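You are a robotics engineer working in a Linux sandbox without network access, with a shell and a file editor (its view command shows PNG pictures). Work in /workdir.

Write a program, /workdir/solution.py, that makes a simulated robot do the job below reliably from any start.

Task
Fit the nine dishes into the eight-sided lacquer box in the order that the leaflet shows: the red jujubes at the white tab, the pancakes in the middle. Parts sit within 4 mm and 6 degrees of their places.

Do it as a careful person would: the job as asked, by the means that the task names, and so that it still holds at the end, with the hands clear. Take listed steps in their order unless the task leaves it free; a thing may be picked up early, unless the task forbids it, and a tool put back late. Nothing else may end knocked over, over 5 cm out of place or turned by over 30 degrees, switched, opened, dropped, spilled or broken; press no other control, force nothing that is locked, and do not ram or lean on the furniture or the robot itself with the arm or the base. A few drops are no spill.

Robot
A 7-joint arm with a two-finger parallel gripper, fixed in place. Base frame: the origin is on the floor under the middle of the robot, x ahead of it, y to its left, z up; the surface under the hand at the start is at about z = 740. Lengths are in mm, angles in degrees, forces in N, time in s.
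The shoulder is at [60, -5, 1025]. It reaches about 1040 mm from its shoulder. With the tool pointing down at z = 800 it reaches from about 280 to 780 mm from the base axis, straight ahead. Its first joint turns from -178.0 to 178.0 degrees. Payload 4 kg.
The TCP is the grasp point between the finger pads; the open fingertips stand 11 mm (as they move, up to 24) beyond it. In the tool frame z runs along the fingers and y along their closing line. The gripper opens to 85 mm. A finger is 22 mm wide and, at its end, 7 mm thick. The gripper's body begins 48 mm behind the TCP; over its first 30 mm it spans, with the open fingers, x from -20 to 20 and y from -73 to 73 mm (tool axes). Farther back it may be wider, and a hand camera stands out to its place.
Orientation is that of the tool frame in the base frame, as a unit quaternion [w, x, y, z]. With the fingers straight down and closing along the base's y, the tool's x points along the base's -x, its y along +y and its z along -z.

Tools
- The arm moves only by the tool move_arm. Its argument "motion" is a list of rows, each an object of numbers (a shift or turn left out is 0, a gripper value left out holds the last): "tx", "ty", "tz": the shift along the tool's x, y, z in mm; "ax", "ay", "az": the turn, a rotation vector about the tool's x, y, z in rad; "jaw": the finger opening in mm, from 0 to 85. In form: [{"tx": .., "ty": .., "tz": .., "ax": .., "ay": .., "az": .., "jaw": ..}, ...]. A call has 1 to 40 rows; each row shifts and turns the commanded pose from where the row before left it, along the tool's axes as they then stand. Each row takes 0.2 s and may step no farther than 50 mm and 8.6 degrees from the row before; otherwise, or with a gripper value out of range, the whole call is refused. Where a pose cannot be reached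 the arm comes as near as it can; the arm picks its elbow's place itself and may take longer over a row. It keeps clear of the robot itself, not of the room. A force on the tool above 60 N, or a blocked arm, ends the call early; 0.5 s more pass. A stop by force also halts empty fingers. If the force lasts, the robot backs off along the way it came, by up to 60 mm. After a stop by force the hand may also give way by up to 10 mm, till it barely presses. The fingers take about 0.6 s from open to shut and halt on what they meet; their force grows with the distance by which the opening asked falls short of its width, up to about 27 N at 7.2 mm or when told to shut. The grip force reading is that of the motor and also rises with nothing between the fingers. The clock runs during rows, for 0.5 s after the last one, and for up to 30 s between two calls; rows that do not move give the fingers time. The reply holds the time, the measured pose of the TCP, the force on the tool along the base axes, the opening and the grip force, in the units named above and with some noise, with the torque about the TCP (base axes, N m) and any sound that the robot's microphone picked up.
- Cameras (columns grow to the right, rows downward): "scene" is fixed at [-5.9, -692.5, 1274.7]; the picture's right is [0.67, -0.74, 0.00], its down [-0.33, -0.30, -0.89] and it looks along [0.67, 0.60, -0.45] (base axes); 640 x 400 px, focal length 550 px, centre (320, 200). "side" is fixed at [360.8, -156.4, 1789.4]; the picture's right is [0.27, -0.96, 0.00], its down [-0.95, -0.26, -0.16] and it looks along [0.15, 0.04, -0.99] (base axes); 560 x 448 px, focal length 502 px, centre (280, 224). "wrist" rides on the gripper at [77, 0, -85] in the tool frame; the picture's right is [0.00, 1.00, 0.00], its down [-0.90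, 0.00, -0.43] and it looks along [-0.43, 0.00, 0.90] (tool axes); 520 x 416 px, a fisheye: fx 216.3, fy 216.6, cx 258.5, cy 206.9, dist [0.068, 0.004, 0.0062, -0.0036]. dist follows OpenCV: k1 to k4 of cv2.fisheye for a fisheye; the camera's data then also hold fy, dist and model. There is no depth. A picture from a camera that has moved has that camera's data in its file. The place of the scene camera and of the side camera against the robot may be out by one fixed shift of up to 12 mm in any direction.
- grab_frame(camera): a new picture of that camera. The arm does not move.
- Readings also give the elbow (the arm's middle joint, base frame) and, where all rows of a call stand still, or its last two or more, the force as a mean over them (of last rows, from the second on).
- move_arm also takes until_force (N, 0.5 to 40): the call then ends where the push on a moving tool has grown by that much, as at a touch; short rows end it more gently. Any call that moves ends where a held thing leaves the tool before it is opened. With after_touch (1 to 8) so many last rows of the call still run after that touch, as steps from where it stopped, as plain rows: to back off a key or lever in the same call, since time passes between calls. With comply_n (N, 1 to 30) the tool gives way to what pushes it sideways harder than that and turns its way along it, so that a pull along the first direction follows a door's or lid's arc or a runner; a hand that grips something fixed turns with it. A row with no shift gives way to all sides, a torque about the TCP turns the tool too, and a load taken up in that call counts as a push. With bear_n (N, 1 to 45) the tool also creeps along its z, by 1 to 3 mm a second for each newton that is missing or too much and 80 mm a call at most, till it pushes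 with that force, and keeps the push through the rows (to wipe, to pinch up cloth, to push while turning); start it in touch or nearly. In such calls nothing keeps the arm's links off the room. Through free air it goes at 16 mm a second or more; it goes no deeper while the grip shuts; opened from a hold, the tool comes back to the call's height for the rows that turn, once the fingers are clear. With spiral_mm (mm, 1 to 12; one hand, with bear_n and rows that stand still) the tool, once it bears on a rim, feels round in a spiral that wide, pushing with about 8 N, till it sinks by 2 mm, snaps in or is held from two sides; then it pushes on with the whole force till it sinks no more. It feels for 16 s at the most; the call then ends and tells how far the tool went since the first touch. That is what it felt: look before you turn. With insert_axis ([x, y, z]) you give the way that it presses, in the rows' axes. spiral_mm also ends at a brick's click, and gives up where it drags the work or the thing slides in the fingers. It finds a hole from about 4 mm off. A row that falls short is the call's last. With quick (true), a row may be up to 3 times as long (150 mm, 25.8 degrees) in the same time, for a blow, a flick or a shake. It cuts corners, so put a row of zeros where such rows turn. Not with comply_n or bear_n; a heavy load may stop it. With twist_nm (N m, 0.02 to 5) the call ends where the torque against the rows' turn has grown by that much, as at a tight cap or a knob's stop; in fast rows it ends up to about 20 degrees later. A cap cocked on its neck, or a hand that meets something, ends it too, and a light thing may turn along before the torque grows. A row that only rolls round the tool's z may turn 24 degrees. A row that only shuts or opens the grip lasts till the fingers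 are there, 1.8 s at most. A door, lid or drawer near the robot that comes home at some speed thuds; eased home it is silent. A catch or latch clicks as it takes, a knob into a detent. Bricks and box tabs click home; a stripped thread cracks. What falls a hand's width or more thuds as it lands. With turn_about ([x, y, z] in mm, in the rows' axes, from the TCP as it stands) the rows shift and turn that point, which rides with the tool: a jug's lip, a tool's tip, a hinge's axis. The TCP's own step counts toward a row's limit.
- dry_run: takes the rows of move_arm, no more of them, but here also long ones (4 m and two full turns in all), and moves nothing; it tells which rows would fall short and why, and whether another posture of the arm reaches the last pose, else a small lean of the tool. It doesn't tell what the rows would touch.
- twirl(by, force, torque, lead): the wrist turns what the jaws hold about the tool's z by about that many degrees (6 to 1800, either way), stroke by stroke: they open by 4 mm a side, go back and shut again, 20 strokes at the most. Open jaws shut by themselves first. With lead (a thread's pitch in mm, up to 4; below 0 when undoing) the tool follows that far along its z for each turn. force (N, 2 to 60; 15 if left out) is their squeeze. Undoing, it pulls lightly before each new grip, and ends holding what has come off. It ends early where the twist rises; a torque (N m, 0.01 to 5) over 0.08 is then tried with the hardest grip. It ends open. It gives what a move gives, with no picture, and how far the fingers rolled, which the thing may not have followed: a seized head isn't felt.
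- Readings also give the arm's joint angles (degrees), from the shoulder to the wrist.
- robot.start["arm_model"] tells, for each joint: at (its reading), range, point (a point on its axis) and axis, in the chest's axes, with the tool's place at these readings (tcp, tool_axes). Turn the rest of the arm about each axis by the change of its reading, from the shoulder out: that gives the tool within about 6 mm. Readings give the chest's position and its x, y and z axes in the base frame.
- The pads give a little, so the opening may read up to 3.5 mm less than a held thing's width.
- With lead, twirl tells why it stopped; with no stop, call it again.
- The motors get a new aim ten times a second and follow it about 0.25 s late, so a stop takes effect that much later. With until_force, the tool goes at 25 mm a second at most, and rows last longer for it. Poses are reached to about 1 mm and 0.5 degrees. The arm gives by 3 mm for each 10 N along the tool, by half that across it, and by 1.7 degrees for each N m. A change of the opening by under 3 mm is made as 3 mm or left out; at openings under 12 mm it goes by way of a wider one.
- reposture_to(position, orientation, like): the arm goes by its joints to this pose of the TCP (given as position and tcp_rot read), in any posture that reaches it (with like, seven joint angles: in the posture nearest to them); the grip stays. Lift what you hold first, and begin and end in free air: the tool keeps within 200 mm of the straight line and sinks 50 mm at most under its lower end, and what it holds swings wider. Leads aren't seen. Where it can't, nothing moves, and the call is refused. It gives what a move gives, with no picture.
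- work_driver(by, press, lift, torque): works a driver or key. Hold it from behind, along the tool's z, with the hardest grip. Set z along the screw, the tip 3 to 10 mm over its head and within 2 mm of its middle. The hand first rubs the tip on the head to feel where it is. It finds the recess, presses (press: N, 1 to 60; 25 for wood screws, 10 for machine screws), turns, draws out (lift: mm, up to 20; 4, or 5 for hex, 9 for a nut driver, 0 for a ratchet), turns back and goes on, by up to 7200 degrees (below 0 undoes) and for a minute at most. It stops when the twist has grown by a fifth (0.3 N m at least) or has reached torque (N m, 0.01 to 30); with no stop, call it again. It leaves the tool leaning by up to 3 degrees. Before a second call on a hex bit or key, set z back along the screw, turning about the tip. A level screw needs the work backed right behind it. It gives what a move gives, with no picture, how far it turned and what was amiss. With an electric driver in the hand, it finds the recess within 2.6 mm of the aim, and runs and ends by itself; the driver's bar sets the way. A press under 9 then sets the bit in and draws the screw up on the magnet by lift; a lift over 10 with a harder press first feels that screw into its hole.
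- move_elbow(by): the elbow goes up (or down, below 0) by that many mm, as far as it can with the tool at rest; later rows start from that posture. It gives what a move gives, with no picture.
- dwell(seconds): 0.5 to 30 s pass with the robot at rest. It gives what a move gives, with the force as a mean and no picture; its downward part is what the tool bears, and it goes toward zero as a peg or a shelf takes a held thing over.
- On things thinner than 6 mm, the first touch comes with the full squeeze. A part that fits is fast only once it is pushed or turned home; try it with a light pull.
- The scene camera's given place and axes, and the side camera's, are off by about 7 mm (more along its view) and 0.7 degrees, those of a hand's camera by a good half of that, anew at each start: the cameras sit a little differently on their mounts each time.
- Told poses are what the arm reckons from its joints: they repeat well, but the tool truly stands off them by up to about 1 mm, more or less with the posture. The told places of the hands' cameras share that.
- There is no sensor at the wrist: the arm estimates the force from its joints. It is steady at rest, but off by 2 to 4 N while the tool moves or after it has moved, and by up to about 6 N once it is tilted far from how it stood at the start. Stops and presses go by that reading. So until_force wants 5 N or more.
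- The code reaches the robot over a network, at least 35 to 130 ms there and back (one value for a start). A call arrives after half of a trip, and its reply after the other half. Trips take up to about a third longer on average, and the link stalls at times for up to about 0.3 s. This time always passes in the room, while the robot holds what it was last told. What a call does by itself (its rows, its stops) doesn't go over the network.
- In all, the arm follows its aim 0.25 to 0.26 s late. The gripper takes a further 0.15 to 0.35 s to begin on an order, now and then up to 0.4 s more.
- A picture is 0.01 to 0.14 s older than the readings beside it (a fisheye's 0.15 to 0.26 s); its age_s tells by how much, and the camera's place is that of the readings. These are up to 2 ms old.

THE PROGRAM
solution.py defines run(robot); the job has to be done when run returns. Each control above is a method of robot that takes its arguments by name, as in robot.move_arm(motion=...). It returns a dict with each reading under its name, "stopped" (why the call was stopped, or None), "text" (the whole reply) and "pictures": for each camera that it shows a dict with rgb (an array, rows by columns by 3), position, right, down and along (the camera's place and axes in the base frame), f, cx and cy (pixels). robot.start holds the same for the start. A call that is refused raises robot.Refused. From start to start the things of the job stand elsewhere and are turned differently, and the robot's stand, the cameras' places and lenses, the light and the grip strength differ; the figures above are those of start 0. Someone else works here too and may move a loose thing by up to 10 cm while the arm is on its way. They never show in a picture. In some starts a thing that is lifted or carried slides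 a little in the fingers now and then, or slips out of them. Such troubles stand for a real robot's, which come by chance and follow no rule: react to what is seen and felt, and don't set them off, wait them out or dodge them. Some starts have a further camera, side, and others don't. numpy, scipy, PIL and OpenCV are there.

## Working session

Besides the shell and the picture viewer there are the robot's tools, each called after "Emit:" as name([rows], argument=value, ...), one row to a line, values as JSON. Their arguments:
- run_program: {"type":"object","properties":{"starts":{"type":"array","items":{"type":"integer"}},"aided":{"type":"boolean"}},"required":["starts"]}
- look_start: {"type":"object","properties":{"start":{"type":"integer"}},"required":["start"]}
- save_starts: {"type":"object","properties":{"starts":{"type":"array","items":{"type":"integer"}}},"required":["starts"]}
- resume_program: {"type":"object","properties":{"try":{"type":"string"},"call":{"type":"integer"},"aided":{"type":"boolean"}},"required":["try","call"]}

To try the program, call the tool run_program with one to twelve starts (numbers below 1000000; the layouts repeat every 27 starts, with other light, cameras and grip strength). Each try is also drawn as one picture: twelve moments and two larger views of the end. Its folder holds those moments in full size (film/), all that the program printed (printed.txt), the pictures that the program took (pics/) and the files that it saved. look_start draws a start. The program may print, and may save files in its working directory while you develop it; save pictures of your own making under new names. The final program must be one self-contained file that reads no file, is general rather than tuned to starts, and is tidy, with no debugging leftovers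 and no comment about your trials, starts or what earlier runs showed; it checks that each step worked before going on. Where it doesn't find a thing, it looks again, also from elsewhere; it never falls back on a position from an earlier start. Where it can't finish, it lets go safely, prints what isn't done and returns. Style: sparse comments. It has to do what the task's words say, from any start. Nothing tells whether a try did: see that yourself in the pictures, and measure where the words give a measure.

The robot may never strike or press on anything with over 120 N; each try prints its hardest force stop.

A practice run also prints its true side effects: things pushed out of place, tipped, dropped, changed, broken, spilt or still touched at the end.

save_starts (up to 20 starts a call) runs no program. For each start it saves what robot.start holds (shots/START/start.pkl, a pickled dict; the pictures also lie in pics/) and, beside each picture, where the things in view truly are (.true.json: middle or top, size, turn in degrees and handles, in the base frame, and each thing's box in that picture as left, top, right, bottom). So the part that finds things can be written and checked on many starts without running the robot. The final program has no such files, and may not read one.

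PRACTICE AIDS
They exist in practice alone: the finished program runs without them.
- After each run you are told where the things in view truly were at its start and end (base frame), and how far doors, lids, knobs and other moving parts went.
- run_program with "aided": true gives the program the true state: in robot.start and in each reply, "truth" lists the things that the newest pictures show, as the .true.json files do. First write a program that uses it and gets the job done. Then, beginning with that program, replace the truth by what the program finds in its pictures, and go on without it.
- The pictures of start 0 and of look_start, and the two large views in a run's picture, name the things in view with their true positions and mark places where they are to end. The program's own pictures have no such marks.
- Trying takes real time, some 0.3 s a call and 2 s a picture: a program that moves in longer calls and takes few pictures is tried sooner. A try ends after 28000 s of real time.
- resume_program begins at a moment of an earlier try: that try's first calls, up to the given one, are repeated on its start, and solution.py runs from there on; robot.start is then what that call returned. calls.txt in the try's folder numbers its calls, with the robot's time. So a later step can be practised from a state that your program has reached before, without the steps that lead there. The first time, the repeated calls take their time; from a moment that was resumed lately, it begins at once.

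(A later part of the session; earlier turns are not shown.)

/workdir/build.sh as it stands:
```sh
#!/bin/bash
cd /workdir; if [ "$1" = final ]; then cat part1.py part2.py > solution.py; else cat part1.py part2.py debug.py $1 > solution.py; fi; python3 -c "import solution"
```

```bash
cd /workdir && cat part2.py
```

```text
def azimuth(pos):
    return np.degrees(np.arctan2(pos[1] - SHOULDER[1], pos[0] - SHOULDER[0]))


def pointing(yaw, lean=(0, 0)):
    """The tool pointing down at this yaw, then leant by a level rotation vector (degrees)."""
    return Rotation.from_rotvec([*lean, 0], degrees=True).as_matrix() @ spin(yaw) @ np.diag([1.0, -1, -1])


def attitude(pos, rot, wrist=0.0):
    """The yaw and lean of the tool, the yaw unwrapped to suit the last joint's angle."""
    lean = unit(np.cross(-UP, rot[:, 2])) * np.degrees(np.arccos(np.clip(-rot[2, 2], -1, 1)))
    flat = Rotation.from_rotvec(-lean, degrees=True).as_matrix() @ rot
    middle = azimuth(pos) + wrist
    return np.r_[middle + wrap(np.degrees(np.arctan2(flat[1, 0], flat[0, 0])) - middle), lean[:2]]


def twist(pos, rot):
    return abs(attitude(pos, rot)[0] - azimuth(pos))


def strain(pos, rot):
    """By how much the wrist would lie outside the arm's easy reach."""
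    distance = np.linalg.norm(pos - WRIST * rot[..., 2] - SHOULDER, axis=-1)
    return np.maximum(0, np.maximum(distance - 726, 340 - distance))


def fingers(pos, rot, opening):
    """Points on the outside of both fingers."""
    half, tip = opening / 2, finger_reach(opening)
    profile = ((0, 0), (4, 0), (8, 0), (0, 10), (10, 10), (12, 22), (15, 38), (30, 44))
    points = [(x, side * (half + out), tip - back) for x in (-11, -5, 0, 5, 11) for side in (-1, 1) for out, back in profile]
    return np.array(points) @ rot.T + pos


def grips(dish):
    """Ways to hold a dish, in its own frame: cost, closing line, the fingers' direction, pads' middle, width.

    A dish is held by a side and the side or corner opposite; one that has toppled by its base and rim.
    """
    shape = dish.shape
    if dish.tilt > 50:
        up = unit(dish.rot[2] * (1, 1, 0))
        yield 0, UP, -up, up * ((shape.outline @ up[:2]).max() - 18) + shape.height / 2 * UP, shape.height
        return
    for normal in shape.normals[[0, 1, 3] if shape is WEDGE else [0, 1, 2, 3]]:
        depth = shape.outline @ normal[:2]
        opposite, width = shape.outline[depth < depth.min() + 0.1], np.ptp(depth)
        for cost, below in ((0, 8 if shape is WEDGE else 5), (10, 2)):
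            middle = np.r_[opposite.mean(0), shape.height - below] + normal * width / 2
            yield cost + 8 * (len(opposite) == 1), normal, -UP, middle, width


Grasp = namedtuple("Grasp", "pos rot width opening grip")


class Setback(Exception):
    """A step did not work."""


class Arm:
    def __init__(self, robot):
        self.robot, self.mount = robot, Mount()
        self.note(robot.start)

    def note(self, reply):
        w, x, y, z = reply["tcp_rot"]
        self.pos, self.rot = np.array(reply["position"], float), Rotation.from_quat([x, y, z, w]).as_matrix()
        self.opening, self.joints = reply["width"], reply["joint angles"]

    def attitude(self):
        return attitude(self.pos, self.rot, self.joints[6])

    def near(self, pos, rot, within):
        return max(np.linalg.norm(self.pos - pos), 80 * abs(self.rot - rot).max()) < within

    def follow(self, path, speed, jaw=None, feel=False):
        """Runs through rows of position, yaw and lean; False if it was stopped on the way."""
        path = np.array([np.r_[self.pos, self.attitude()], *path])
        steps = np.diff(path, axis=0)
        ticks = np.maximum(np.linalg.norm(steps[:, :3], axis=1) / (0.2 * speed),
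                           np.linalg.norm(steps[:, 3:], axis=1) / 7.5)
        ticks = np.r_[0, np.cumsum(ticks + 1e-6)]
        rows, pos, rot = [], self.pos, self.rot
        for tick in np.linspace(0, ticks[-1], int(np.ceil(ticks[-1])) + 1)[1:]:
            aim = np.array([np.interp(tick, ticks, column) for column in path.T])
            turned = pointing(aim[3], aim[4:])
            step = np.r_[(aim[:3] - pos) @ rot, Rotation.from_matrix(rot.T @ turned).as_rotvec()]
            rows.append(dict(zip(("tx", "ty", "tz", "ax", "ay", "az"), step.tolist())))
            pos, rot = aim[:3], turned
        if jaw is not None:
            rows[0]["jaw"] = float(jaw)
        rows += [{"tx": 0.0}] * (0 if feel else 2)
        for first in range(0, len(rows), 40):
            reply = self.robot.move_arm(motion=rows[first:first + 40], **({"until_force": 7} if feel else {}))
            self.note(reply)
            if reply["stopped"]:
                return False
        return True

    def go(self, pos, rot, speed=200, jaw=None, feel=False):
        return self.follow([np.r_[pos, attitude(pos, rot)]], speed, jaw, feel)

    def slide(self, shift, speed=100, feel=False):
        return self.follow([np.r_[self.pos + shift, self.attitude()]], speed, feel=feel)

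    def travel(self, pos, rot, jaw=None):
        """Takes the empty hand to a pose, above everything on the table."""
        if self.pos[2] < TABLE + 90:
            self.slide(UP * (TABLE + 100 - self.pos[2]))
        if not self.go(pos, rot, jaw=jaw):
            raise Setback("the arm was stopped on its way")

    def straighten(self):
        """Brings the elbow back over the hand if it has strayed, so that the wrist keeps its range."""
        if abs(self.joints[2]) > 50 or self.joints[5] < 0:
            heading = azimuth(self.pos)
            pos, rot = SHOULDER + spin(heading) @ [390, 0, 0], pointing(heading)
            self.travel(pos, rot)
            x, y, z, w = Rotation.from_matrix(rot).as_quat().tolist()
            self.note(self.robot.reposture_to(position=pos.tolist(), orientation=[w, x, y, z],
                                              like=[float(heading), 15, 0, 95, 0, 70, 0]))

    def jaws(self, opening):
        self.note(self.robot.move_arm(motion=[{"jaw": float(opening)}, {"tx": 0.0}, {"tx": 0.0}]))

    def look(self):
        picture = self.robot.grab_frame(camera="wrist")["pictures"]["wrist"]
        return View(picture, self.pos, self.rot, self.opening, self.mount)

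    def look_at(self, target, distance, yaw=0.0, sideways=0.0, forward=0.0):
        """A picture of the target, with the tool leant as near to the wish as its reach allows."""
        heading, poses = azimuth(target), []
        for lean in range(-15, 46, 3):
            rot = pointing(heading + yaw, (spin(heading) @ [sideways, -lean, 0])[:2])
            pos = target - rot @ [55, 0, distance]
            pos[2] = max(pos[2], TABLE + 100)
            poses.append((100 * strain(pos, rot) + abs(lean - forward), pos, rot))
        self.travel(*min(poses, key=lambda pose: pose[0])[1:], jaw=85)
        return self.look()


class Job:
    def __init__(self, robot):
        self.arm = Arm(robot)
        self.first = View(robot.start["pictures"]["wrist"], self.arm.pos, self.arm.rot, self.arm.opening,
                          self.arm.mount)
        self.box = None
        self.dishes = {}
        self.seated = set()
        self.colours = {name: np.array(colour) for name, colour in FOODS.items()}
        self.overview = []
        self.grip = self.width = None
        self.fallen = set()
        self.urgent = []
        self.failed = []

    def bodies(self, but=None):
        return [self.box] + [dish for name, dish in self.dishes.items() if name != but]

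    def boxed(self):
        return [self.box] + [self.dishes[name] for name in self.seated]

    def place(self, name):
        if name == "pancake":
            return Body(DRUM, self.box.world(BOX_FLOOR * UP), self.box.rot)
        turn = spin(45 * list(FOODS).index(name))
        return Body(WEDGE, self.box.world(turn @ [0, -RING, BOX_FLOOR]), self.box.rot @ turn)

    def around_box(self, ahead, left, z=TABLE + 30):
        """A point given from the box's middle, as the robot faces it."""
        return spin(azimuth(self.box.pos)) @ [ahead, left, 0] + [*self.box.pos[:2], z]

    # Finding things

    def find_box(self):
        """Finds the box and its tab, and the camera's true seat by views from all round."""
        box = spot_box(self.first)
        for heading in (0, -40, -80, -40, 0, 40, 80, 40, 0):
            if box:
                self.arm.straighten()
                side, middle = np.sign(self.arm.joints[6]) or 1, np.r_[box.pos[:2], TABLE + BOX.height]
                views = [self.arm.look_at(middle, distance, side * yaw, sideways, forward)
                         for distance, yaw, sideways, forward in ((150, 140, 0, 0), (80, 90, 0, 0), (120, 45, 20, 0),
                                                                  (110, 0, 0, 21), (80, -45, 0, 0), (120, -90, -20, 0))]
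                box = align(views, self.arm.mount)
                if box and calibrate(views, [box], self.arm.mount) > 0.75 and face_tab(views, box):
                    self.box = box
                    return views
                self.arm.mount = Mount()
            box = spot_box(self.arm.look_at(spin(heading) @ [560, 0, TABLE], 260))
        raise Setback("the box is not to be seen")

    def identify(self, views):
        """Notes where the loose dishes in the views are; returns their names."""
        names, known = self.waiting(), self.boxed()
        found = [(share, dish, food_colour(facing(views, dish), dish, known)) for share, dish in find_dishes(views, known)]
        found = [item for item in found if item[2] is not None]
        costs = np.zeros((len(names), len(found) + len(names)))
        for i, name in enumerate(names):
            for j, (share, dish, colour) in enumerate(found):
                stayed = name in self.dishes and gap(dish, self.dishes[name]) < 10
                misfit = (dish.shape is DRUM) != (name == "pancake")
                costs[i, j] = unlike(colour, self.colours[name]) + 10 * (0.5 - share) - 2 * stayed + 100 * misfit
        matches = {names[i]: found[j] for i, j in zip(*linear_sum_assignment(costs)) if costs[i, j] < 0}
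        for name, (_, dish, colour) in matches.items():
            if name not in self.dishes:
                self.colours[name] = colour
            self.dishes[name] = dish
        return set(matches)

    def survey(self, ahead):
        return [self.arm.look_at(self.around_box(ahead, left), 190) for left in (-310, -150, 150, 310)]

    def prepare(self):
        views = self.find_box()
        bare = np.array([self.around_box(-150, left, TABLE) for left in range(-60, 61, 10)])
        self.wood = np.median(np.concatenate([view.colours(bare)[view.sees(bare)] for view in views]), 0)
        for name in FOODS:
            self.colours[name] += 0.8 * (self.wood - WOOD) * (0, 1, 1)
        for ahead in (-20, -120, 60):
            self.overview += self.survey(ahead)
            self.identify(self.overview[-4:])
            if len(self.dishes) == len(FOODS):
                break
        self.overview += views
        calibrate(self.overview, self.bodies(), self.arm.mount, (3, 2, 1.5, 1.5))

    def search(self, name):
        """Looks for a dish round its last place, then over the whole table."""
        if name in self.dishes:
            last = np.r_[self.dishes[name].pos[:2], TABLE + 40]
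            views = [self.arm.look_at(last + spin(azimuth(last) + side) @ [65, 0, 0], 120) for side in (-60, -135, 135, 60)]
            clues = views, self.dishes[name], self.colours[name], self.bodies(but=name)
            if name not in self.fallen and name in self.identify(views):
                return
            score, dish = find_fallen(*clues)
            if score < 0.6:
                score, dish = max((score, dish), find_toppled(*clues), key=lambda result: result[0])
            if score > 0.42:
                self.dishes[name] = dish
                return
        if not any(name in self.identify(self.survey(ahead)) for ahead in (-20, -140, 60)):
            raise Setback("it is not to be seen")

    def track_box(self, view, others):
        """Follows small shifts of the box, taken together with the dishes in it."""
        group = [body.copy() for body in self.boxed()]
        share = fit([view], group, others, (2, 2, 0.3, 0.05, 0.05, 1), (4, 3, 2, 1.5))
        if share > 0.45:
            self.set_box(group[0])
        return share > 0.45

    def set_box(self, box):
        self.box = Body(BOX, [*box.pos[:2], TABLE], spin(box.yaw))
        self.dishes.update({name: self.place(name) for name in self.seated})

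    def lies_right(self, name, views):
        """Whether the dish fits the views in its place, and hardly better anywhere near it."""
        place, others = self.place(name), self.bodies(but=name)
        dish = place.copy()
        share = fit(views, [dish], others, (1.5, 1.5, 0.5, 0.1, 0.1, 2), (2, 1.5, 1.5))
        best, rival = seek(views, place, others, 6, 7.5, (3, 3, 0.5, 0.1, 0.1, 6))
        if best > share + 0.15:
            share, dish = best, rival
        colour = food_colour(views, place, others)
        return (share > 0.33 and close(dish, place, 3.5, 5.5)
                and colour is not None and np.linalg.norm((colour - self.colours[name])[1:]) < 0.6)

    def inspect(self):
        """Finds the box anew and checks every dish in it."""
        for ahead in (0, -90):
            views = [self.arm.look_at(self.around_box(ahead, left), 130) for left in (-70, 70)]
            if all(self.track_box(view, []) for view in views):
                break
            box = spot_box(self.arm.look_at(self.around_box(ahead, 0), 220), 0.45)
            if box:
                views = [self.arm.look_at(box.top, 130, yaw) for yaw in (-70, 70)]
                if fit(views, [box], [], (8, 8, 0.3, 0.05, 0.05, 4)) > 0.35 and face_tab(views, box):
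                    self.set_box(box)
                    break
        else:
            raise Setback("the box is not to be seen")
        self.seated = {name for name in self.seated if self.lies_right(name, views)}

    # Handling

    def held(self):
        return Body(self.grip.shape, self.arm.pos + self.arm.rot @ self.grip.pos, self.arm.rot @ self.grip.rot)

    def hand_for(self, pos, rot):
        """The tool's pose that brings the held dish to this pose."""
        tool = rot @ self.grip.rot.T
        return pos - tool @ self.grip.pos, tool

    def plan_grasp(self, name):
        """The easiest grasp of a dish that has not failed yet."""
        dish, place, others = self.dishes[name], self.place(name), self.bodies(but=name)
        options = []
        for (cost, across, along, middle, width), side in product(grips(dish), (-1, 1)):
            axes, reach = np.c_[side * np.cross(across, along), side * across, along], finger_reach(width) - 7
            for pitch, roll in product(range(-40, 41, 5), range(-14, 15, 2)):
                seat = axes @ Rotation.from_euler("y", pitch, degrees=True).as_matrix()
                rot = dish.rot @ axes @ Rotation.from_euler("XY", (roll, pitch), degrees=True).as_matrix()
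                pos = dish.world(middle) - reach * rot[:, 2]
                if strain(pos, rot) or strain(pos + 35 * UP, rot) or (pos + rot @ CAMERA)[2] < TABLE + 95:
                    continue
                twists = [twist(pos, rot)] + [twist(place.pos, place.rot @ seat)] * (dish.shape is WEDGE)
                awkward = (pitch / 10) ** 2 + (roll / 3) ** 2 + max(max(twists) - 150, 0) / 10 + sum(twists) / 1000
                failed = sum(np.linalg.norm(pos - p) < 20 and abs(rot - r).max() < 0.25 for p, r in self.failed)
                grip = Body(dish.shape, reach * UP - seat.T @ middle, seat.T)
                options.append((cost + awkward + 4 * failed, pos, rot, width, grip))
        least, best = np.inf, None
        for cost, pos, rot, width, grip in sorted(options, key=lambda option: option[0]):
            if cost > least:
                break
            for slack in (18, 13, 9, 6):
                points = fingers(pos, rot, width + slack)
                room = min(slack / 2, points[:, 2].min() - TRAY - 4, *(body.clearance(points) for body in others))
                total = cost + 10 * max(4 - room, 0) + (9 - room) / 10
                if total < least:
                    least, best = total, Grasp(pos, rot, width, width + slack, grip)
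        if not best:
            raise Setback("it lies out of reach")
        return best

    def sight(self, name):
        """Measures a dish by two close views, ending above it; False if it isn't where it was."""
        grasp, others = self.plan_grasp(name), self.bodies(but=name)
        above = grasp.pos - 65 * grasp.rot[:, 2]
        aside = [above + side * 70 * unit(grasp.rot[:, 1] * (1, 1, 0)) + 25 * UP for side in (-1, 1)]
        views = []
        for point in (min(aside, key=lambda point: np.linalg.norm(point - SHOULDER)), above):
            self.arm.travel(point, grasp.rot, jaw=grasp.opening)
            views.append(self.arm.look())
        share, dish = seek(views, self.dishes[name], others, 8, 15, (4, 4, 4, 3, 3, 6))
        if share < 0.5 or min(fit([view], [dish.copy()], others, [0.3] * 6, (2, 1.5)) for view in views) < 0.4:
            return False
        upright = dish.turned(spin(dish.yaw))
        if dish.tilt < 10 and fit(views, [upright], others, (2, 2, 2, 0.05, 0.05, 2), (3, 2, 1.5)) > share - 0.08:
            dish = upright
            if gap(dish, self.box) < 70 and dish.pos[2] < TABLE + BOX_FLOOR + 6:
                dish.pos[2] = TABLE + BOX_FLOOR
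        fit(views[1:], [dish], others, (1, 1, 0.1, 0.05, 0.05, 1), (2, 1.5))
        self.dishes[name] = dish
        return True

    def locate(self, name):
        if name not in self.dishes or name in self.fallen or not self.sight(name):
            self.search(name)
            if not self.sight(name):
                raise Setback("it could not be measured")

    def pick(self, name):
        pos, rot, width, opening, grip = self.plan_grasp(name)
        points = fingers(pos, rot, opening)
        blocking = [other for other, dish in self.dishes.items() if other != name and dish.clearance(points) < 0.5]
        if blocking:
            self.urgent += [name, blocking[-1]]
            raise Setback("another dish is in the fingers' way")
        self.failed.append((pos, rot))
        back = 28 * rot[:, 2]
        self.arm.go(pos - back, rot, 100, jaw=opening)
        if not (self.arm.near(pos - back, rot, 5) and self.arm.go(pos, rot, 25, feel=True)):
            self.arm.slide(-back)
            raise Setback("the fingers did not get round it")
        if np.linalg.norm(self.arm.pos - pos) > 0.7:
            self.arm.go(pos, rot, 25)
        self.arm.jaws(0)
        if abs(self.arm.opening - width) > 3.5:
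            self.let_go(opening)
            raise Setback("the grip missed")
        self.grip, self.width = grip, self.arm.opening
        self.fallen.discard(name)
        self.arm.slide((TRAY_RIM - TRAY + HEADROOM) * UP, 60)
        if not self.see_hold(name, self.arm.look()):
            self.arm.go(pos, rot, 20, feel=True)
            self.let_go(opening)
            self.fallen.add(name)
            raise Setback("it sat badly in the fingers")
        self.failed.pop()

    def check_hold(self, name):
        self.dishes[name] = self.held()
        if self.arm.opening < self.width - 4:
            self.grip = None
            self.fallen.add(name)
            self.urgent.append(name)
            raise Setback("it slipped out")

    def see_hold(self, name, view):
        """Measures how the dish sits in the fingers."""
        self.check_hold(name)
        dish, rot = self.held(), self.arm.rot
        shifts = np.array([x * rot[:, 0] - z * UP for x in range(-4, 5) for z in range(-4, 15)])
        dish.pos += shifts[agreement([view], dish, [], shifts).argmax()]
        if fit([view], [dish], [], (1.5, 0.3, 3, 0.2, 1, 0.2), (3, 2, 1.5, 1.5), rot) < 0.4:
            return False
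        self.grip = Body(dish.shape, (dish.pos - self.arm.pos) @ rot, rot.T @ dish.rot)
        return True

    def let_go(self, opening):
        self.arm.jaws(opening)
        self.grip = None
        self.arm.slide(-50 * self.arm.rot[:, 2])

    def carry(self, name, pos, rot):
        """Takes the held dish to a pose, low, and round rather than over the other things."""
        start, shape = self.held().pos, self.grip.shape
        t = np.linspace(0, 1, 41)[:, None]
        attitudes = self.arm.attitude() * (1 - t) + attitude(*self.hand_for(pos, rot)) * t
        tools = np.array([pointing(row[0], row[1:]) for row in attitudes])
        pulls = [0 * UP] + [spin(angle)[:, 0] * size for angle in range(0, 360, 45) for size in (120, 260)]
        curves = np.array([start * (1 - t) ** 3 + 3 * (start + a) * t * (1 - t) ** 2
                           + 3 * (pos + b) * t ** 2 * (1 - t) + pos * t ** 3 for a in pulls for b in pulls]) * (1, 1, 0)
        foot = shape.points[shape.kinds < LIP][::4]
        feet = curves[:, :, None] + np.einsum("tij,pj->tpi", tools @ self.grip.rot, foot)
        heights = np.full(curves.shape[:2], np.clip(start[2], TRAY_RIM + HEADROOM, TABLE + BOX_FLOOR + HOVER))
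        for body in self.bodies(but=name):
            beside = body.shape.outside((feet - body.top * (1, 1, 0)) @ spin(body.yaw)).min(-1)
            heights = np.maximum(heights, np.select([beside < -2, beside < 12], body.highest + np.r_[HEADROOM, 12]))
        lengths = np.linalg.norm(np.diff(curves, axis=1, prepend=curves[:, :1]), axis=2)
        hands = curves + heights[..., None] * UP - tools @ self.grip.pos
        depth = curves @ spin(azimuth(self.box.pos))[:, 0]
        astray = np.maximum(depth - depth[0, [0, -1]].max() - 5, 0) + strain(hands, tools)
        best = ((lengths * (1 + (heights - heights.min()) / 4)).sum(1) + 30 * astray.sum(1)).argmin()
        need = heights[best] + start[2] - self.held().lowest
        need[[0, -1]] = np.maximum(need[[0, -1]], (start[2], pos[2]))
        along = np.cumsum(lengths[best])
        height = (need - 0.7 * np.maximum(abs(along[:, None] - along) - 12, 0)).max(1)
        path = np.c_[curves[best] + height[:, None] * UP - tools @ self.grip.pos, attitudes]
        arrived = height[0] < start[2] + 4 or self.arm.follow(path[:1], 80)
        arrived = arrived and self.arm.follow(path, 130)
        self.check_hold(name)
        if not (arrived and self.arm.near(path[-1, :3], tools[-1], 20)):
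            raise Setback("the arm was stopped on its way")

    def steer(self, name, pos, rot, speed):
        """Moves the held dish gently; False if it touched something."""
        free = self.arm.go(*self.hand_for(pos, rot), speed, feel=True)
        self.check_hold(name)
        return free

    def resting(self, spot):
        """The held dish standing on the spot; a toppled one leant so far over that it will sink upright."""
        dish = self.held()
        if abs(self.grip.rot[1, 2]) < 0.7:
            return Body(dish.shape, spot, spin(dish.yaw))
        lean = spin(azimuth(spot))[:2, 0] * -52 * np.sign(self.grip.rot[1, 2])
        dish = Body(dish.shape, spot, pointing(azimuth(spot), lean) @ self.grip.rot)
        dish.pos[2] += spot[2] - dish.lowest
        return dish

    def free_spot(self, others):
        """The held dish's pose on a flat, bare spot nearby, where it can be taken from straight above."""
        start = self.held().pos
        disc = np.mgrid[-56:57:4, -56:57:4, 0:1].reshape(3, -1).T
        disc = disc[np.linalg.norm(disc, axis=1) < 58]
        spots = [self.around_box(ahead, left, TRAY) for ahead in range(-240, 21, 20) for left in range(-360, 361, 20)]
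        spots.sort(key=lambda spot: np.linalg.norm(spot - start) - 2 * min(np.linalg.norm(spot - self.box.pos), 260))
        for spot in spots:
            rest = self.resting(spot)
            if strain(*self.hand_for(rest.pos + HEADROOM * UP, rest.rot)) or strain(spot + 110 * UP, pointing(0)):
                continue
            if any(np.linalg.norm((spot - body.pos)[:2]) < body.shape.radius + 75 for body in others):
                continue
            views = [view for view in self.overview if unit(view.eye - spot)[2] > 0.75 and view.sees(spot + disc).all()]
            if views and np.median([self.roughness(view, spot + disc) for view in views]) < 1:
                return rest
        raise Setback("there is no free spot to set it down")

    def roughness(self, view, points):
        """Below 1 where the points show plain table or tray."""
        edges = np.hypot(*(view.sample(slope, view.project(points))[:, 1] for slope in view.slopes))
        return max(np.percentile(edges, 99) / 0.45, abs(np.median(view.colours(points)[:, 0]) - self.wood[0]) / 0.7)

    def set_aside(self, name):
        others = self.bodies(but=name)
        while True:
            rest = self.free_spot(others)
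            self.carry(name, rest.pos + HEADROOM * UP, rest.rot)
            self.steer(name, rest.pos - 12 * UP, rest.rot, 15)
            if self.held().lowest < TRAY + 14:
                break
            others.append(rest)
            self.arm.slide(HEADROOM * UP, 60)
        self.dishes[name] = Body(rest.shape, [*rest.pos[:2], TABLE + 2], spin(rest.yaw))
        if rest.tilt > 10:
            self.fallen.add(name)
        self.let_go(self.arm.opening + 18)

    def goal(self, name):
        """The held dish's place, the pancakes turned the shortest way."""
        place = self.place(name)
        if place.shape is DRUM:
            turn = azimuth(place.pos) - azimuth(self.arm.pos) + self.held().yaw
            place.rot = spin(turn + wrap(place.yaw - turn, 45))
        return place

    def can_seat(self, name):
        goal = self.goal(name)
        pos, rot = self.hand_for(goal.pos, goal.rot)
        points = fingers(pos, rot, self.arm.opening + 2)
        return rot[2, 2] < -0.99 and all(body.clearance(points) > 0 for body in self.boxed())

    def seat(self, name):
        """Lowers the held dish into its place: a wedge first outward of it, where its sides have play."""
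        goal = self.goal(name)
        self.carry(name, goal.pos + HOVER * UP, goal.rot)
        for nudge in ((0, 0), (0, 1), (1.5, 0), (-1.5, 0), (0, -1.5)):
            view = self.arm.look()
            self.see_hold(name, view)
            if not self.track_box(view, [self.held()]):
                raise Setback("the box is not where it was")
            goal = self.goal(name)
            stages = ((-4, HOVER), (-4, 21), (1.2, 21), (1.2, 5)) if goal.shape is WEDGE else ((0, HOVER), (0, 26), (0, 5))
            if all(self.steer(name, goal.world([nudge[0], inward + nudge[1], z]), goal.rot, 20) for inward, z in stages):
                if self.steer(name, goal.pos + 3 * UP, goal.rot, 10):
                    self.steer(name, goal.pos - 7 * UP, goal.rot, 10)
            if abs(self.held().pos[2] - goal.pos[2]) > 3:
                self.see_hold(name, self.arm.look())
            if abs(self.held().pos[2] - goal.pos[2]) <= 3:
                self.let_go(self.arm.opening + 8)
                return
            self.arm.slide((goal.pos[2] + HOVER - self.held().pos[2]) * UP, 50)
        raise Setback("it does not go down into its place")

    def waiting(self):
        return [name for name in FOODS if name not in self.seated]

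    def settle(self, name):
        self.seated.add(name)
        self.fallen.discard(name)
        self.dishes[name] = self.place(name)

    def handle(self, name):
        """Takes a dish and seats it if its turn has come and the grasp allows; else sets it aside."""
        due = name == self.waiting()[0]
        self.seated.discard(name)
        self.arm.straighten()
        self.locate(name)
        if due and close(self.dishes[name], self.place(name), 2.5, 3):
            self.settle(name)
            return
        self.pick(name)
        if not due or not self.can_seat(name):
            self.set_aside(name)
            return
        self.seat(name)
        self.settle(name)
        self.arm.slide(35 * UP)
        view = self.arm.look()
        if not (self.track_box(view, []) and self.lies_right(name, [view]) and self.waiting()):
            self.inspect()

    def work(self):
        self.prepare()
        tries, name = dict.fromkeys(FOODS, 0), None
        while self.waiting():
            if not self.grip:
                name = self.urgent.pop() if self.urgent else self.waiting()[0]
            tries[name] += 1
            if tries[name] > (15 if self.grip else 13):
                raise Setback(f"the {name} dish would not go in")
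            try:
                if self.grip:
                    self.set_aside(name)
                    self.inspect()
                else:
                    self.handle(name)
            except Setback as setback:
                print(f"{name}: {setback}")

    def withdraw(self):
        if self.grip:
            self.arm.slide((TABLE - 5 - self.held().pos[2]) * UP, 15, feel=True)
            self.let_go(self.arm.opening + 8)
        self.arm.slide(max(TABLE + 180 - self.arm.pos[2], 0) * UP)


def run(robot):
    job = Job(robot)
    try:
        job.work()
    except (Setback, robot.Refused) as reason:
        print(f"Stopped: {reason}")
    job.withdraw()
    missing = job.waiting()
    print("Not in the box: " + ", ".join(missing) if missing else "All nine dishes are in the box.")
```

```bash
cd /workdir && cat debug.py inject.py stop1.py mkres.py sm.sh; ls runs | tail -30
```

```text
import pickle as _pk, time as _tm
np.set_printoptions(precision=1, suppress=True, linewidth=220)
_S = {'n': 0, 'job': None, 't': 0, 'truth': {}}
def _b(b): return 'None' if b is None else f"{b.pos} y{b.yaw:.1f} t{b.tilt:.1f}"
def _wrap(cls, fn, show):
    f = getattr(cls, fn)
    def g(self, *a, **k):
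        r = f(self, *a, **k); show(self, r, *a, **k); return r
    setattr(cls, fn, g)
def _note(self, r, reply):
    _S['t'] = reply['time_s']; _S['reply'] = reply
    for t in reply.get('truth') or []: _S['truth'][t['name']] = t
_wrap(Arm, 'note', _note)
def _follow(self, r, path, speed, jaw=None, feel=False):
    e = np.r_[self.pos, self.attitude()] - path[-1]; R = _S['reply']
    print(f"   mv t{_S['t']:.0f} {np.array(path[-1])} err{e} F{np.array(R['wrist_force'])} w{R['width']} j{np.round(R['joint angles']).astype(int)[[2,3,6]]}", 'feel' * feel, (R['stopped'] or '')[:70], *[l for l in R['text'].split('\n') if 'sound' in l.lower()])
_wrap(Arm, 'follow', _follow)
_wrap(Arm, 'jaws', lambda s, r, o: print('   jaws', round(o), s.opening, _S['reply']['grasp_force']))
def _look(self, v):
    _S['n'] += 1; v.n = _S['n']; j = _S['job']; print('   look', _S['n'])
    _pk.dump(dict(cam=v.picture, pos=v.tool_pos, rot=v.tool_rot, opening=v.opening, mount=(self.mount.offset.copy(), self.mount.bleed), truth=dict(_S['truth']),
                  box=j.box and (j.box.pos, j.box.rot), dishes={k: (d.pos, d.rot) for k, d in j.dishes.items()}, seated=set(j.seated), colours=dict(j.colours)), open(f"v_{_S['n']:03d}.pkl", 'wb'))
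_wrap(Arm, 'look', _look)
_wrap(Job, '__init__', lambda s, r, robot: _S.update(job=s))
_wrap(Job, 'prepare', lambda s, r: print('PREP', s.arm.mount.offset[:3], np.degrees(s.arm.mount.offset[3:]).round(2).tolist(), round(s.arm.mount.bleed, 2), 'box', _b(s.box), 'wood', s.wood.astype(float).round(2).tolist()))
_wrap(Job, 'identify', lambda s, r, v: print('IDENT', [x.n for x in v], *[f"\n      {k} {_b(s.dishes[k])} {s.colours[k].astype(float).round(2).tolist()}" for k in FOODS if k in r]))
_wrap(Job, 'sight', lambda s, r, n: print('SIGHT', n, r, _b(s.dishes[n])))
_wrap(Job, 'plan_grasp', lambda s, r, n: print('  plan', n, r.pos, attitude(r.pos, r.rot), 'tw', round(twist(r.pos, r.rot)), 'open', round(r.opening)))
_wrap(Job, 'see_hold', lambda s, r, n, v: print('HOLD', n, r, s.grip.pos, round(float(np.degrees(np.arcsin(s.grip.rot[0, 2]))), 1), 'at', _b(s.held())))
_wrap(Job, 'track_box', lambda s, r, v, o: print('BOX', r, _b(s.box)))
_wrap(Job, 'lies_right', lambda s, r, n, v: print('LIES', n, r))
_wrap(Job, 'can_seat', lambda s, r, n: print('CAN', n, r))
_wrap(Job, 'free_spot', lambda s, r, n: print('SPOT', _b(r)))
_wrap(Job, 'inspect', lambda s, r: print('INSPECT', len(s.seated)))
_fit, _seek, _fd, _cal, _tab, _fc = fit, seek, find_dishes, calibrate, face_tab, food_colour
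def fit(*a, **k):
    r = _fit(*a, **k)
    if not _S.get('q'): print(f'     fit {r:.2f}', _b(a[1][0]))
    return r
def seek(*a):
    q = _S.get('q'); _S['q'] = 1; r = _seek(*a); _S['q'] = q
    if not q: print(f'     seek {r[0]:.2f} d', a[1].local(r[1].pos), f'{wrap(r[1].yaw - a[1].yaw):.1f} tilt {r[1].tilt:.1f}')
    return r
def find_dishes(*a, **k):
    _S['q'] = 1; t = _tm.time(); r = _fd(*a, **k); _S['q'] = 0
    print('  found', round(_tm.time() - t), 's', [(round(float(s), 2), 'WD'[d.shape is DRUM], *d.pos.round().astype(int).tolist()) for s, d in r]); return r
def _finder(f, tag):
    def g(views, last, *a):
        _S['q'] = 1; t = _tm.time(); sc, r = f(views, last, *a); _S['q'] = 0
        n = [k for k, d in _S['job'].dishes.items() if d is last][0]; T = _S['truth'].get(n + ' dish')
        print(tag, n, views[0].n, round(_tm.time() - t), 's', f"{sc:.2f} {r.centre} y{r.yaw:.0f} t{r.tilt:.0f}", 'true', T and (T['centre'], T['yaw'], T['tilt'])); return sc, r
    return g
find_fallen, find_toppled = _finder(find_fallen, 'FALLEN'), _finder(find_toppled, 'TOPPLED')
def calibrate(*a):
    r = _cal(*a); print('  cal', round(r, 2)); return r
def food_colour(*a):
    r = _fc(*a)
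    if not _S.get('q'): print('     col', None if r is None else r.astype(float).round(2).tolist())
    return r
_run = run
def run(robot):
    import traceback
    try: _run(robot)
    except Exception: print('CRASH', traceback.format_exc())
    T = _S['truth']
    if T:
        if _S['job'].box is not None:
            _S['job'].arm.look_at(_S['job'].box.top, 150); _S['job'].arm.slide(UP)
        t = T['eight-sided lacquer box']; R = spin(t['yaw']); c = np.array(t['centre']) + R @ [0, 8, 0]; E = []
        for k, n in enumerate(FOODS):
            d = T[n + ' dish']; Q = R @ spin(45 * k); p = c + Q @ [0, -59 * (k < 8), 15 if k < 8 else 22]
            E.append((np.linalg.norm(d['centre'] - p), abs(wrap(d['yaw'] - t['yaw'] - 45 * k, 360 if k < 8 else 45)), d['tilt']))
        E = np.array(E); print('RESULT', 'OK' if E[:, 0].max() < 3.5 and E[:, 1:].max() < 5 else 'FAIL', E.max(0), E[:, 0])
    print('END', _S['t'], _S['n']); print(' ' * 1930, '.')

_run2 = run
def run(robot):
    rng = np.random.default_rng(int(abs(robot.start['position'][0]) * 1000 + robot.start['pictures']['wrist']['rgb'].sum()) % 2 ** 31)
    class Proxy:
        start, Refused = robot.start, robot.Refused
        def reposture_to(self, **k): return robot.reposture_to(**k)
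        drops = 0
        def grab_frame(self, **k): return robot.grab_frame(**k)
        def move_arm(self, motion, **k):
            job = _S['job']
            if job.grip and self.drops < 9 and 'jaw' not in motion[0]:
                moving = [i for i, r in enumerate(motion) if 'tz' in r]
                p = 0.02 if 'until_force' not in k else 0.03
                hit = [i for i in moving if rng.random() < p]
                if hit and job.held().pos[2] > 765:
                    i = max(hit[0] - 2, 0); self.drops += 1
                    rows = [dict(r) for r in motion[:i + 4]]; rows[i]['jaw'] = job.arm.opening + 8
                    r = robot.move_arm(motion=rows, **k)
                    r = robot.move_arm(motion=[{'jaw': 0.0}, {'tx': 0.0}])
                    print('INJECT', np.array(r['position']) - [*job.box.pos[:2], 0], r['width'])
                    r['stopped'] = 'injected: the held thing left the tool'
                    return r
            return robot.move_arm(motion=motion, **k)
    _run2(Proxy())

_h = Job.handle
def _handle(self, name):
    n = len(self.seated); _h(self, name)
    if len(self.seated) > n: raise RuntimeError('enough')
Job.handle = _handle
# usage: mkres.py rundir viewno name  -> res.py ; prints the call to resume from
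import sys,pickle,zlib,base64,numpy as np
d,n,name=sys.argv[1],int(sys.argv[2]),sys.argv[3]
def ld(k): return pickle.load(open(f'{d}/v_{k:03d}.pkl','rb'))
r=ld(n); ov=[]
import cv2
for k in range(1,11):
    q=ld(k); c=dict(q['cam']); c['rgb']=cv2.imencode('.jpg',c['rgb'],[1,92])[1].tobytes(); ov.append((c,q['pos'],q['rot'],q['opening']))
st={k:r[k] for k in ('mount','box','dishes','seated','colours')}; st['ov']=ov
blob=base64.b64encode(pickle.dumps(st)).decode()
open('res.py','w').write(f'''
def _prep(self):
    import base64
    st = _pk.loads(base64.b64decode("{blob}"))
    m = self.arm.mount; m.offset, m.bleed = st['mount']; self.box = Body(BOX, *st['box']); self.seated = set(st['seated']); self.colours = st['colours']
    self.dishes = {{k: Body(DRUM if k == 'pancake' else WEDGE, *p) for k, p in st['dishes'].items()}}
    for c, *a in st['ov']:
        c['rgb'] = cv2.imdecode(np.frombuffer(c['rgb'], np.uint8), 1); self.overview.append(View(c, *a, m))
    self.wood = WOOD
    if "{name}" in FOODS: self.fallen.add("{name}"); self.urgent.append("{name}")
Job.prepare = _prep
''')
g=[l.split()[0] for l in open(d+'/calls.txt') if 'grab_frame' in l]
print('resume at call',g[n-1])
#!/bin/bash
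# summary of runs
for d in "$@"; do echo "== $d"; grep -E "^(TOPPLED|FALLEN|INJECT|SPOT|INSPECT|SIGHT .* False|LIES .* False|HOLD .* False|BOX False|[a-z ]+:|Stopped|CRASH|RESULT|END|Not in|All nine)|row.*left the tool|sound|blocked|above 60" $d/printed.txt | cut -c1-${W:-170} | head -${N:-40}; done
013_start10
013_start20
013_start5
013_start7
014_start20
015_start1
015_start12
015_start15
015_start16
015_start3
015_start4
015_start6
015_start9
016_start17
016_start18
016_start19
016_start23
016_start25
016_start26
016_start47
016_start8
017_start17
018_start17
018_start4
019_start1
019_start15
019_start19
019_start23
019_start4
019_start9
```

```bash
cd /workdir && cp part2.py part2_v4.py && cp part1.py part1_v4.py && N=60 ./sm.sh runs/019_start9; python3 mkres.py runs/019_start9 79 persimmon && ./build.sh "res.py stop1.py"; grep -n "look 79" -B12 -A40 runs/019_start9/printed.txt | cut -c1-200
```

```text
== runs/019_start9
INJECT [-64.3   0.7 821.8] 0.0
jujube: it slipped out
FALLEN jujube 15 9 s 0.66 [578.6  78.4 762.5] y-96 t2 true ([578.0, 78.0, 768.0], -96.0, 0)
INJECT [-63.7   0.4 822.9] 0.0
jujube: it slipped out
FALLEN jujube 23 8 s 0.72 [562.1  65.8 761.7] y-89 t3 true ([562.0, 67.0, 768.0], -89.0, 0)
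INJECT [-59.1  -0.2 810.4] 0.0
jujube: it slipped out
FALLEN jujube 31 7 s 0.67 [553.1  75.3 763.1] y-99 t1 true ([553.0, 75.0, 768.0], -99.0, 0)
INJECT [-164.8   36.8  817.2] 0.0
sesame sweet: it slipped out
FALLEN sesame sweet 48 9 s 0.87 [430.2 171.9 755.6] y-27 t2 true ([430.0, 171.0, 756.0], -27.0, 0)
INJECT [ 45.9  44.8 814.2] 0.0
persimmon: it slipped out
FALLEN persimmon 71 8 s 0.72 [640.9 109.5 767.5] y136 t1 true ([640.0, 110.0, 768.0], 136.0, 0)
SPOT [384.7 204.8 744. ] y133.1 t0.0
INJECT [-127.9  118.3  824.8] 0.0
persimmon: it slipped out
FALLEN persimmon 78 7 s 0.86 [530.9 167.1 763.4] y156 t18 true ([531.0, 167.0, 764.0], 157.0, 18)
persimmon: the fingers did not get round it
FALLEN persimmon 84 10 s 0.79 [530.9 166.9 764. ] y156 t17 true ([531.0, 167.0, 764.0], 157.0, 18)
persimmon: the fingers did not get round it
FALLEN persimmon 90 7 s 0.80 [530.9 166.9 763.7] y156 t17 true ([531.0, 167.0, 764.0], 157.0, 18)
persimmon: the fingers did not get round it
FALLEN persimmon 96 8 s 0.82 [530.9 166.9 763.7] y156 t17 true ([531.0, 167.0, 764.0], 157.0, 18)
persimmon: the fingers did not get round it
FALLEN persimmon 102 8 s 0.80 [530.9 166.9 763.8] y156 t18 true ([531.0, 167.0, 764.0], 157.0, 18)
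persimmon: the fingers did not get round it
FALLEN persimmon 108 8 s 0.82 [530.9 166.8 764.1] y156 t17 true ([531.0, 167.0, 764.0], 157.0, 18)
persimmon: the fingers did not get round it
FALLEN persimmon 114 7 s 0.81 [530.9 166.8 764.3] y156 t17 true ([531.0, 167.0, 764.0], 157.0, 18)
persimmon: the fingers did not get round it
FALLEN persimmon 120 8 s 0.82 [530.8 166.8 763.6] y156 t17 true ([531.0, 167.0, 764.0], 157.0, 18)
SPOT [382.1 224.6 744. ] y154.6 t0.0
   mv t611 [526.  160.8 840.2 -29.5  15.8 -20.5] err[ 0.3 -0.6 -0.1 -0.  -0.  -0.1] F[ 0.3 -3.3 -0.9] w25.5 j[ 16 121  26]  stopped in row 4: the held thing left the tool
persimmon: it slipped out
FALLEN persimmon 127 8 s 0.71 [516.8 166.5 762.4] y-111 t21 true ([517.0, 166.0, 763.0], -113.0, 22)
SPOT [384.7 204.8 744. ] y-112.1 t0.0
INJECT [-217.6  136.5  819. ] 0.0
persimmon: it slipped out
FALLEN persimmon 134 8 s 0.85 [412.4 182.7 756.6] y-126 t1 true ([412.0, 183.0, 756.0], -126.0, 0)
INJECT [ 41.2  41.4 812.2] 0.0
persimmon: it slipped out
FALLEN persimmon 142 8 s 0.76 [646.1 111.  769. ] y135 t1 true ([646.0, 111.0, 768.0], 135.0, 0)
INJECT [  1.3  63.7 824. ] 0.0
walnut: it slipped out
FALLEN walnut 152 8 s 0.74 [607.1 132.7 773.1] y-180 t18 true ([606.0, 131.0, 774.0], -180.0, 16)
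INSPECT 9
All nine dishes are in the box.
RESULT OK [2.1 1.  0. ] [0.  0.8 0.  0.4 2.  2.1 2.  0.8 1. ]
END 837.5 173
resume at call 263
571-     fit 0.51 [643.1 106.9 792.1] y133.1 t1.3
572-HOLD persimmon True [ 3.3  0.2 32.7] 0.4 at [643.1 106.9 792.1] y133.1 t1.3
573-CAN persimmon False
574-SPOT [384.7 204.8 744. ] y133.1 t0.0
575-   mv t381 [640.3 110.1 844.3 -46.9  -1.2  -1.2] err[-0.1  0.1 -0.3  0.   0.   0. ] F[-1.  -0.3 -1.4] w56.3 j[ 40  73 -36]  
576-INJECT [-127.9  118.3  824.8] 0.0
577-   mv t385 [382.5 207.5 824.5 -46.9  -0.3  -0.2] err[ 93.7 -16.5   0.3   0.2  -0.6  -0.5] F[-1.4 -0.8  1. ] w0.0 j[ 41 103 -42]  injected: the held thing left the tool
578-persimmon: it slipped out
579-   mv t386 [476.2 191.  840.  -46.8  -0.8  -0.8] err[-0.2 -0.5 -0.2  0.   0.   0. ] F[ 0.  -1.4  0.6] w0.0 j[ 42 103 -43]  
580-   mv t389 [479.  133.3 900.   17.6   0.   -0. ] err[ 0.2  0.3 -0.3  0.1  0.1 -0.2] F[2.1 0.2 0.4] w84.8 j[ 27 102  15]  
581-   look 78
582-   mv t390 [403.3 110.4 900.   17.8   0.   -0. ] err[-0.3 -0.1  0.3 -0.1 -0.   0.2] F[-1.2 -1.7 -0.1] w84.8 j[ 28 116  13]  
583:   look 79
584-   mv t392 [370.6 183.2 900.   30.5   0.   -0. ] err[-0.2  0.4 -0.1  0.1  0.3 -0.1] F[0.3 0.1 0.5] w84.8 j[ 24 116  12]  
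585-   look 80
586-   mv t393 [438.  224.6 900.   30.7   0.   -0. ] err[ 0.4  0.  -0.6 -0.2 -0.2 -0.1] F[-0.3 -0.4 -0.1] w84.8 j[ 23 101  12]  
587-   look 81
588-FALLEN persimmon 78 7 s 0.86 [530.9 167.1 763.4] y156 t18 true ([531.0, 167.0, 764.0], 157.0, 18)
589-  plan persimmon [532.3 161.6 783.4] [-22.7  14.1   6.5] tw 42 open 62
590-   mv t403 [511.3  81.8 871.  -22.7  14.1   6.5] err[ 1.  -0.3  0.4  0.2  0.3  0. ] F[ 0.9 -2.  -1. ] w61.9 j[30 95  2]  
591-   look 82
592-   mv t405 [539.5 145.9 846.  -22.7  14.1   6.5] err[-0.8  0.2 -0.3  0.3 -0.3  0.2] F[ 1.5 -2.  -0.4] w61.9 j[29 89 -4]  
593-   look 83
594-     seek 0.87 d [0.6 1.2 0.8] 0.1 tilt 17.8
595-     fit 0.79 [530.  170.9 748.5] y156.5 t17.8
596-     fit 0.96 [530.  170.9 748.7] y156.5 t17.8
597-     fit 0.96 [530.  170.9 748.6] y156.6 t17.8
598-SIGHT persimmon True [530.  170.9 748.6] y156.6 t17.8
599-  plan persimmon [533.3 159.7 783.4] [-22.1  17.9  12.4] tw 41 open 65
600-   mv t406 [539.3 151.2 809.4 -22.1  17.9  12.4] err[ 0.4  0.1 -0.5 -0.2  0.3 -0.1] F[ 0.2 -1.2 -1.3] w64.7 j[25 84 -1]  
601-   mv t408 [533.3 159.7 783.4 -22.1  17.9  12.4] err[ 2.5 -3.   9.5 -0.4 -0.3 -0.1] F[0.6 0.1 1.9] w64.7 j[24 85 -1] feel stopped in row 6: the force on the tool changed by as much as was aske
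602-   mv t409 [541.7 148.2 818.9 -22.4  17.6  12.4] err[-0.4 -0.7  0.5  0.1  0.1 -0. ] F[ 1.9 -0.1 -0.4] w64.7 j[25 84 -2]  
603-persimmon: the fingers did not get round it
604-   mv t411 [541.3 147.5 840.  -22.3  17.7  12.4] err[ 0.   0.1  0.  -0.   0.   0. ] F[ 0.1  0.  -2. ] w64.7 j[25 83 -4]  
605-   mv t413 [526.4 115.9 900.   14.    0.   -0. ] err[ 0.3  0.8 -0.3  0.3  0.2  0.3] F[ 1.5 -0.3 -0.7] w84.8 j[28 93 16]  
606-   look 84
607-   mv t414 [449.2  98.5 900.   14.2   0.   -0. ] err[-0.6 -0.1  0.3  0.   0.  -0.2] F[-0.3 -1.4  0.2] w84.8 j[ 29 109  15]  
608-   look 85
609-   mv t416 [421.6 174.5 900.   25.8   0.   -0. ] err[ 0.5 -0.2 -1.1 -0.1 -0.2 -0.2] F[-0.6 -0.6  1.1] w84.8 j[ 24 108  12]  
610-   look 86
611-   mv t418 [491.9 210.8 900.   26.    0.   -0. ] err[ 0.2  0.3 -0.4 -0.3 -0.2  0.3] F[-0.7 -2.7  0.4] w84.8 j[24 93 13]  
612-   look 87
613-FALLEN persimmon 84 10 s 0.79 [530.9 166.9 764. ] y156 t17 true ([531.0, 167.0, 764.0], 157.0, 18)
614-  plan persimmon [532.2 161.5 784. ] [157.2  13.8   6.4] tw 138 open 62
615-   mv t430 [511.1  82.  871.7 157.2  13.8   6.4] err[ 0.5 -0.5 -0.1  0.2  0.  -0.1] F[ 0.8 -1.4  0.2] w61.9 j[-17  94 156]  
616-   look 88
617-   mv t431 [539.4 146.  846.7 157.2  13.8   6.4] err[ 0.2  0.6  0.2 -0.2  0.2 -0.1] F[ 0.8 -0.8 -0.8] w61.9 j[-17  88 149]  
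618-   look 89
619-     seek 0.84 d [ 0.3 -0.1  0.5] 0.1 tilt 17.8
620-     fit 0.79 [530.7 171.7 749.1] y156.5 t17.9
621-     fit 0.87 [530.9 171.8 749.2] y156.6 t17.8
622-     fit 0.89 [530.9 171.8 749.2] y156.6 t17.8
623-SIGHT persimmon True [530.9 171.8 749.2] y156.6 t17.8
```

Emit:
resume_program(try="019_start9", call=263, aided=true)

```text
start 9: the program ran to its end; ended at 469 s after 52 calls; force stops 0; side effects: none; picture: runs/020_start9/film.png
truly, at the start (base frame, mm): eight-sided lacquer box middle [596.0, 73.0, 753.0], turned -90.0 degrees; jujube dish middle [656.0, -120.0, 760.0], turned -169.0 degrees; chestnut dish middle [668.0, 247.0, 760.0], turned -125.0 degrees; sesame sweet dish middle [532.0, 247.0, 760.0], turned -10.0 degrees; pine nut dish middle [496.0, -123.0, 760.0], turned 71.0 degrees; ginkgo nut dish middle [701.0, 363.0, 760.0], turned -94.0 degrees; persimmon dish middle [500.0, -293.0, 760.0], turned -99.0 degrees; walnut dish middle [674.0, -316.0, 760.0], turned -131.0 degrees; rice puff dish middle [532.0, 363.0, 760.0], turned 80.0 degrees; pancake dish middle [578.0, -207.0, 767.0], turned -79.0 degrees; cream feast tray middle [600.0, 305.0, 746.0], turned -90.0 degrees
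truly, at the end (base frame, mm): eight-sided lacquer box middle [596.0, 73.0, 753.0], turned -90.0 degrees; jujube dish middle [545.0, 73.0, 768.0], turned -90.0 degrees; chestnut dish middle [562.0, 31.0, 768.0], turned -45.0 degrees; sesame sweet dish middle [604.0, 14.0, 768.0], turned -1.0 degrees; pine nut dish middle [646.0, 30.0, 768.0], turned 45.0 degrees; ginkgo nut dish middle [663.0, 71.0, 768.0], turned 90.0 degrees; persimmon dish middle [646.0, 114.0, 768.0], turned 135.0 degrees; walnut dish middle [674.0, -316.0, 760.0], turned -131.0 degrees; rice puff dish middle [532.0, 363.0, 760.0], turned 80.0 degrees; pancake dish middle [578.0, -207.0, 767.0], turned -79.0 degrees; cream feast tray middle [600.0, 305.0, 746.0], turned -90.0 degrees; grey feast tray middle [578.0, -207.0, 746.0], turned -89.0 degrees; platter leaflet middle [869.0, 1.0, 873.0], turned -90.0 degrees
(name)
    ~~~~~~~~~~~^^^^^^
  File "solution.py", line 1241, in _handle
    if len(self.seated) > n: raise RuntimeError('enough')
                             ^^^^^^^^^^^^^^^^^^^^^^^^^^^^
RuntimeError: enough

   mv t467 [550.2  64.8 916.    7.5   0.   -0. ] err[-0.2 -0.   0.   0.  -0.3 -0.3] F[-0.9  0.7  0.3] w84.8 j[30 89 16]  
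   look 17
   mv t469 [550.   64.8 917.    7.6  -0.3  -0.3] err[ 0.1  0.  -0.1  0.   0.   0. ] F[-0.6  0.8  0.3] w84.8 j[30 89 16]  
RESULT FAIL [453.5 145.    0. ] [  0.    0.4   0.    1.3   2.    0.8 453.5 250.2 281.3]
END 468.6 17
                                                                                                                                                                                                                                                                                                                                                                                                                                                                                                                                                                                                                                                                                                                                                                                                                                                                                                                                                                                                                                                                                                                                                                                                                                                                                                                                                                                                                                                                                                                                                                                                                                                                                                                                                                                                                                                                                                                                                                                                           .
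```

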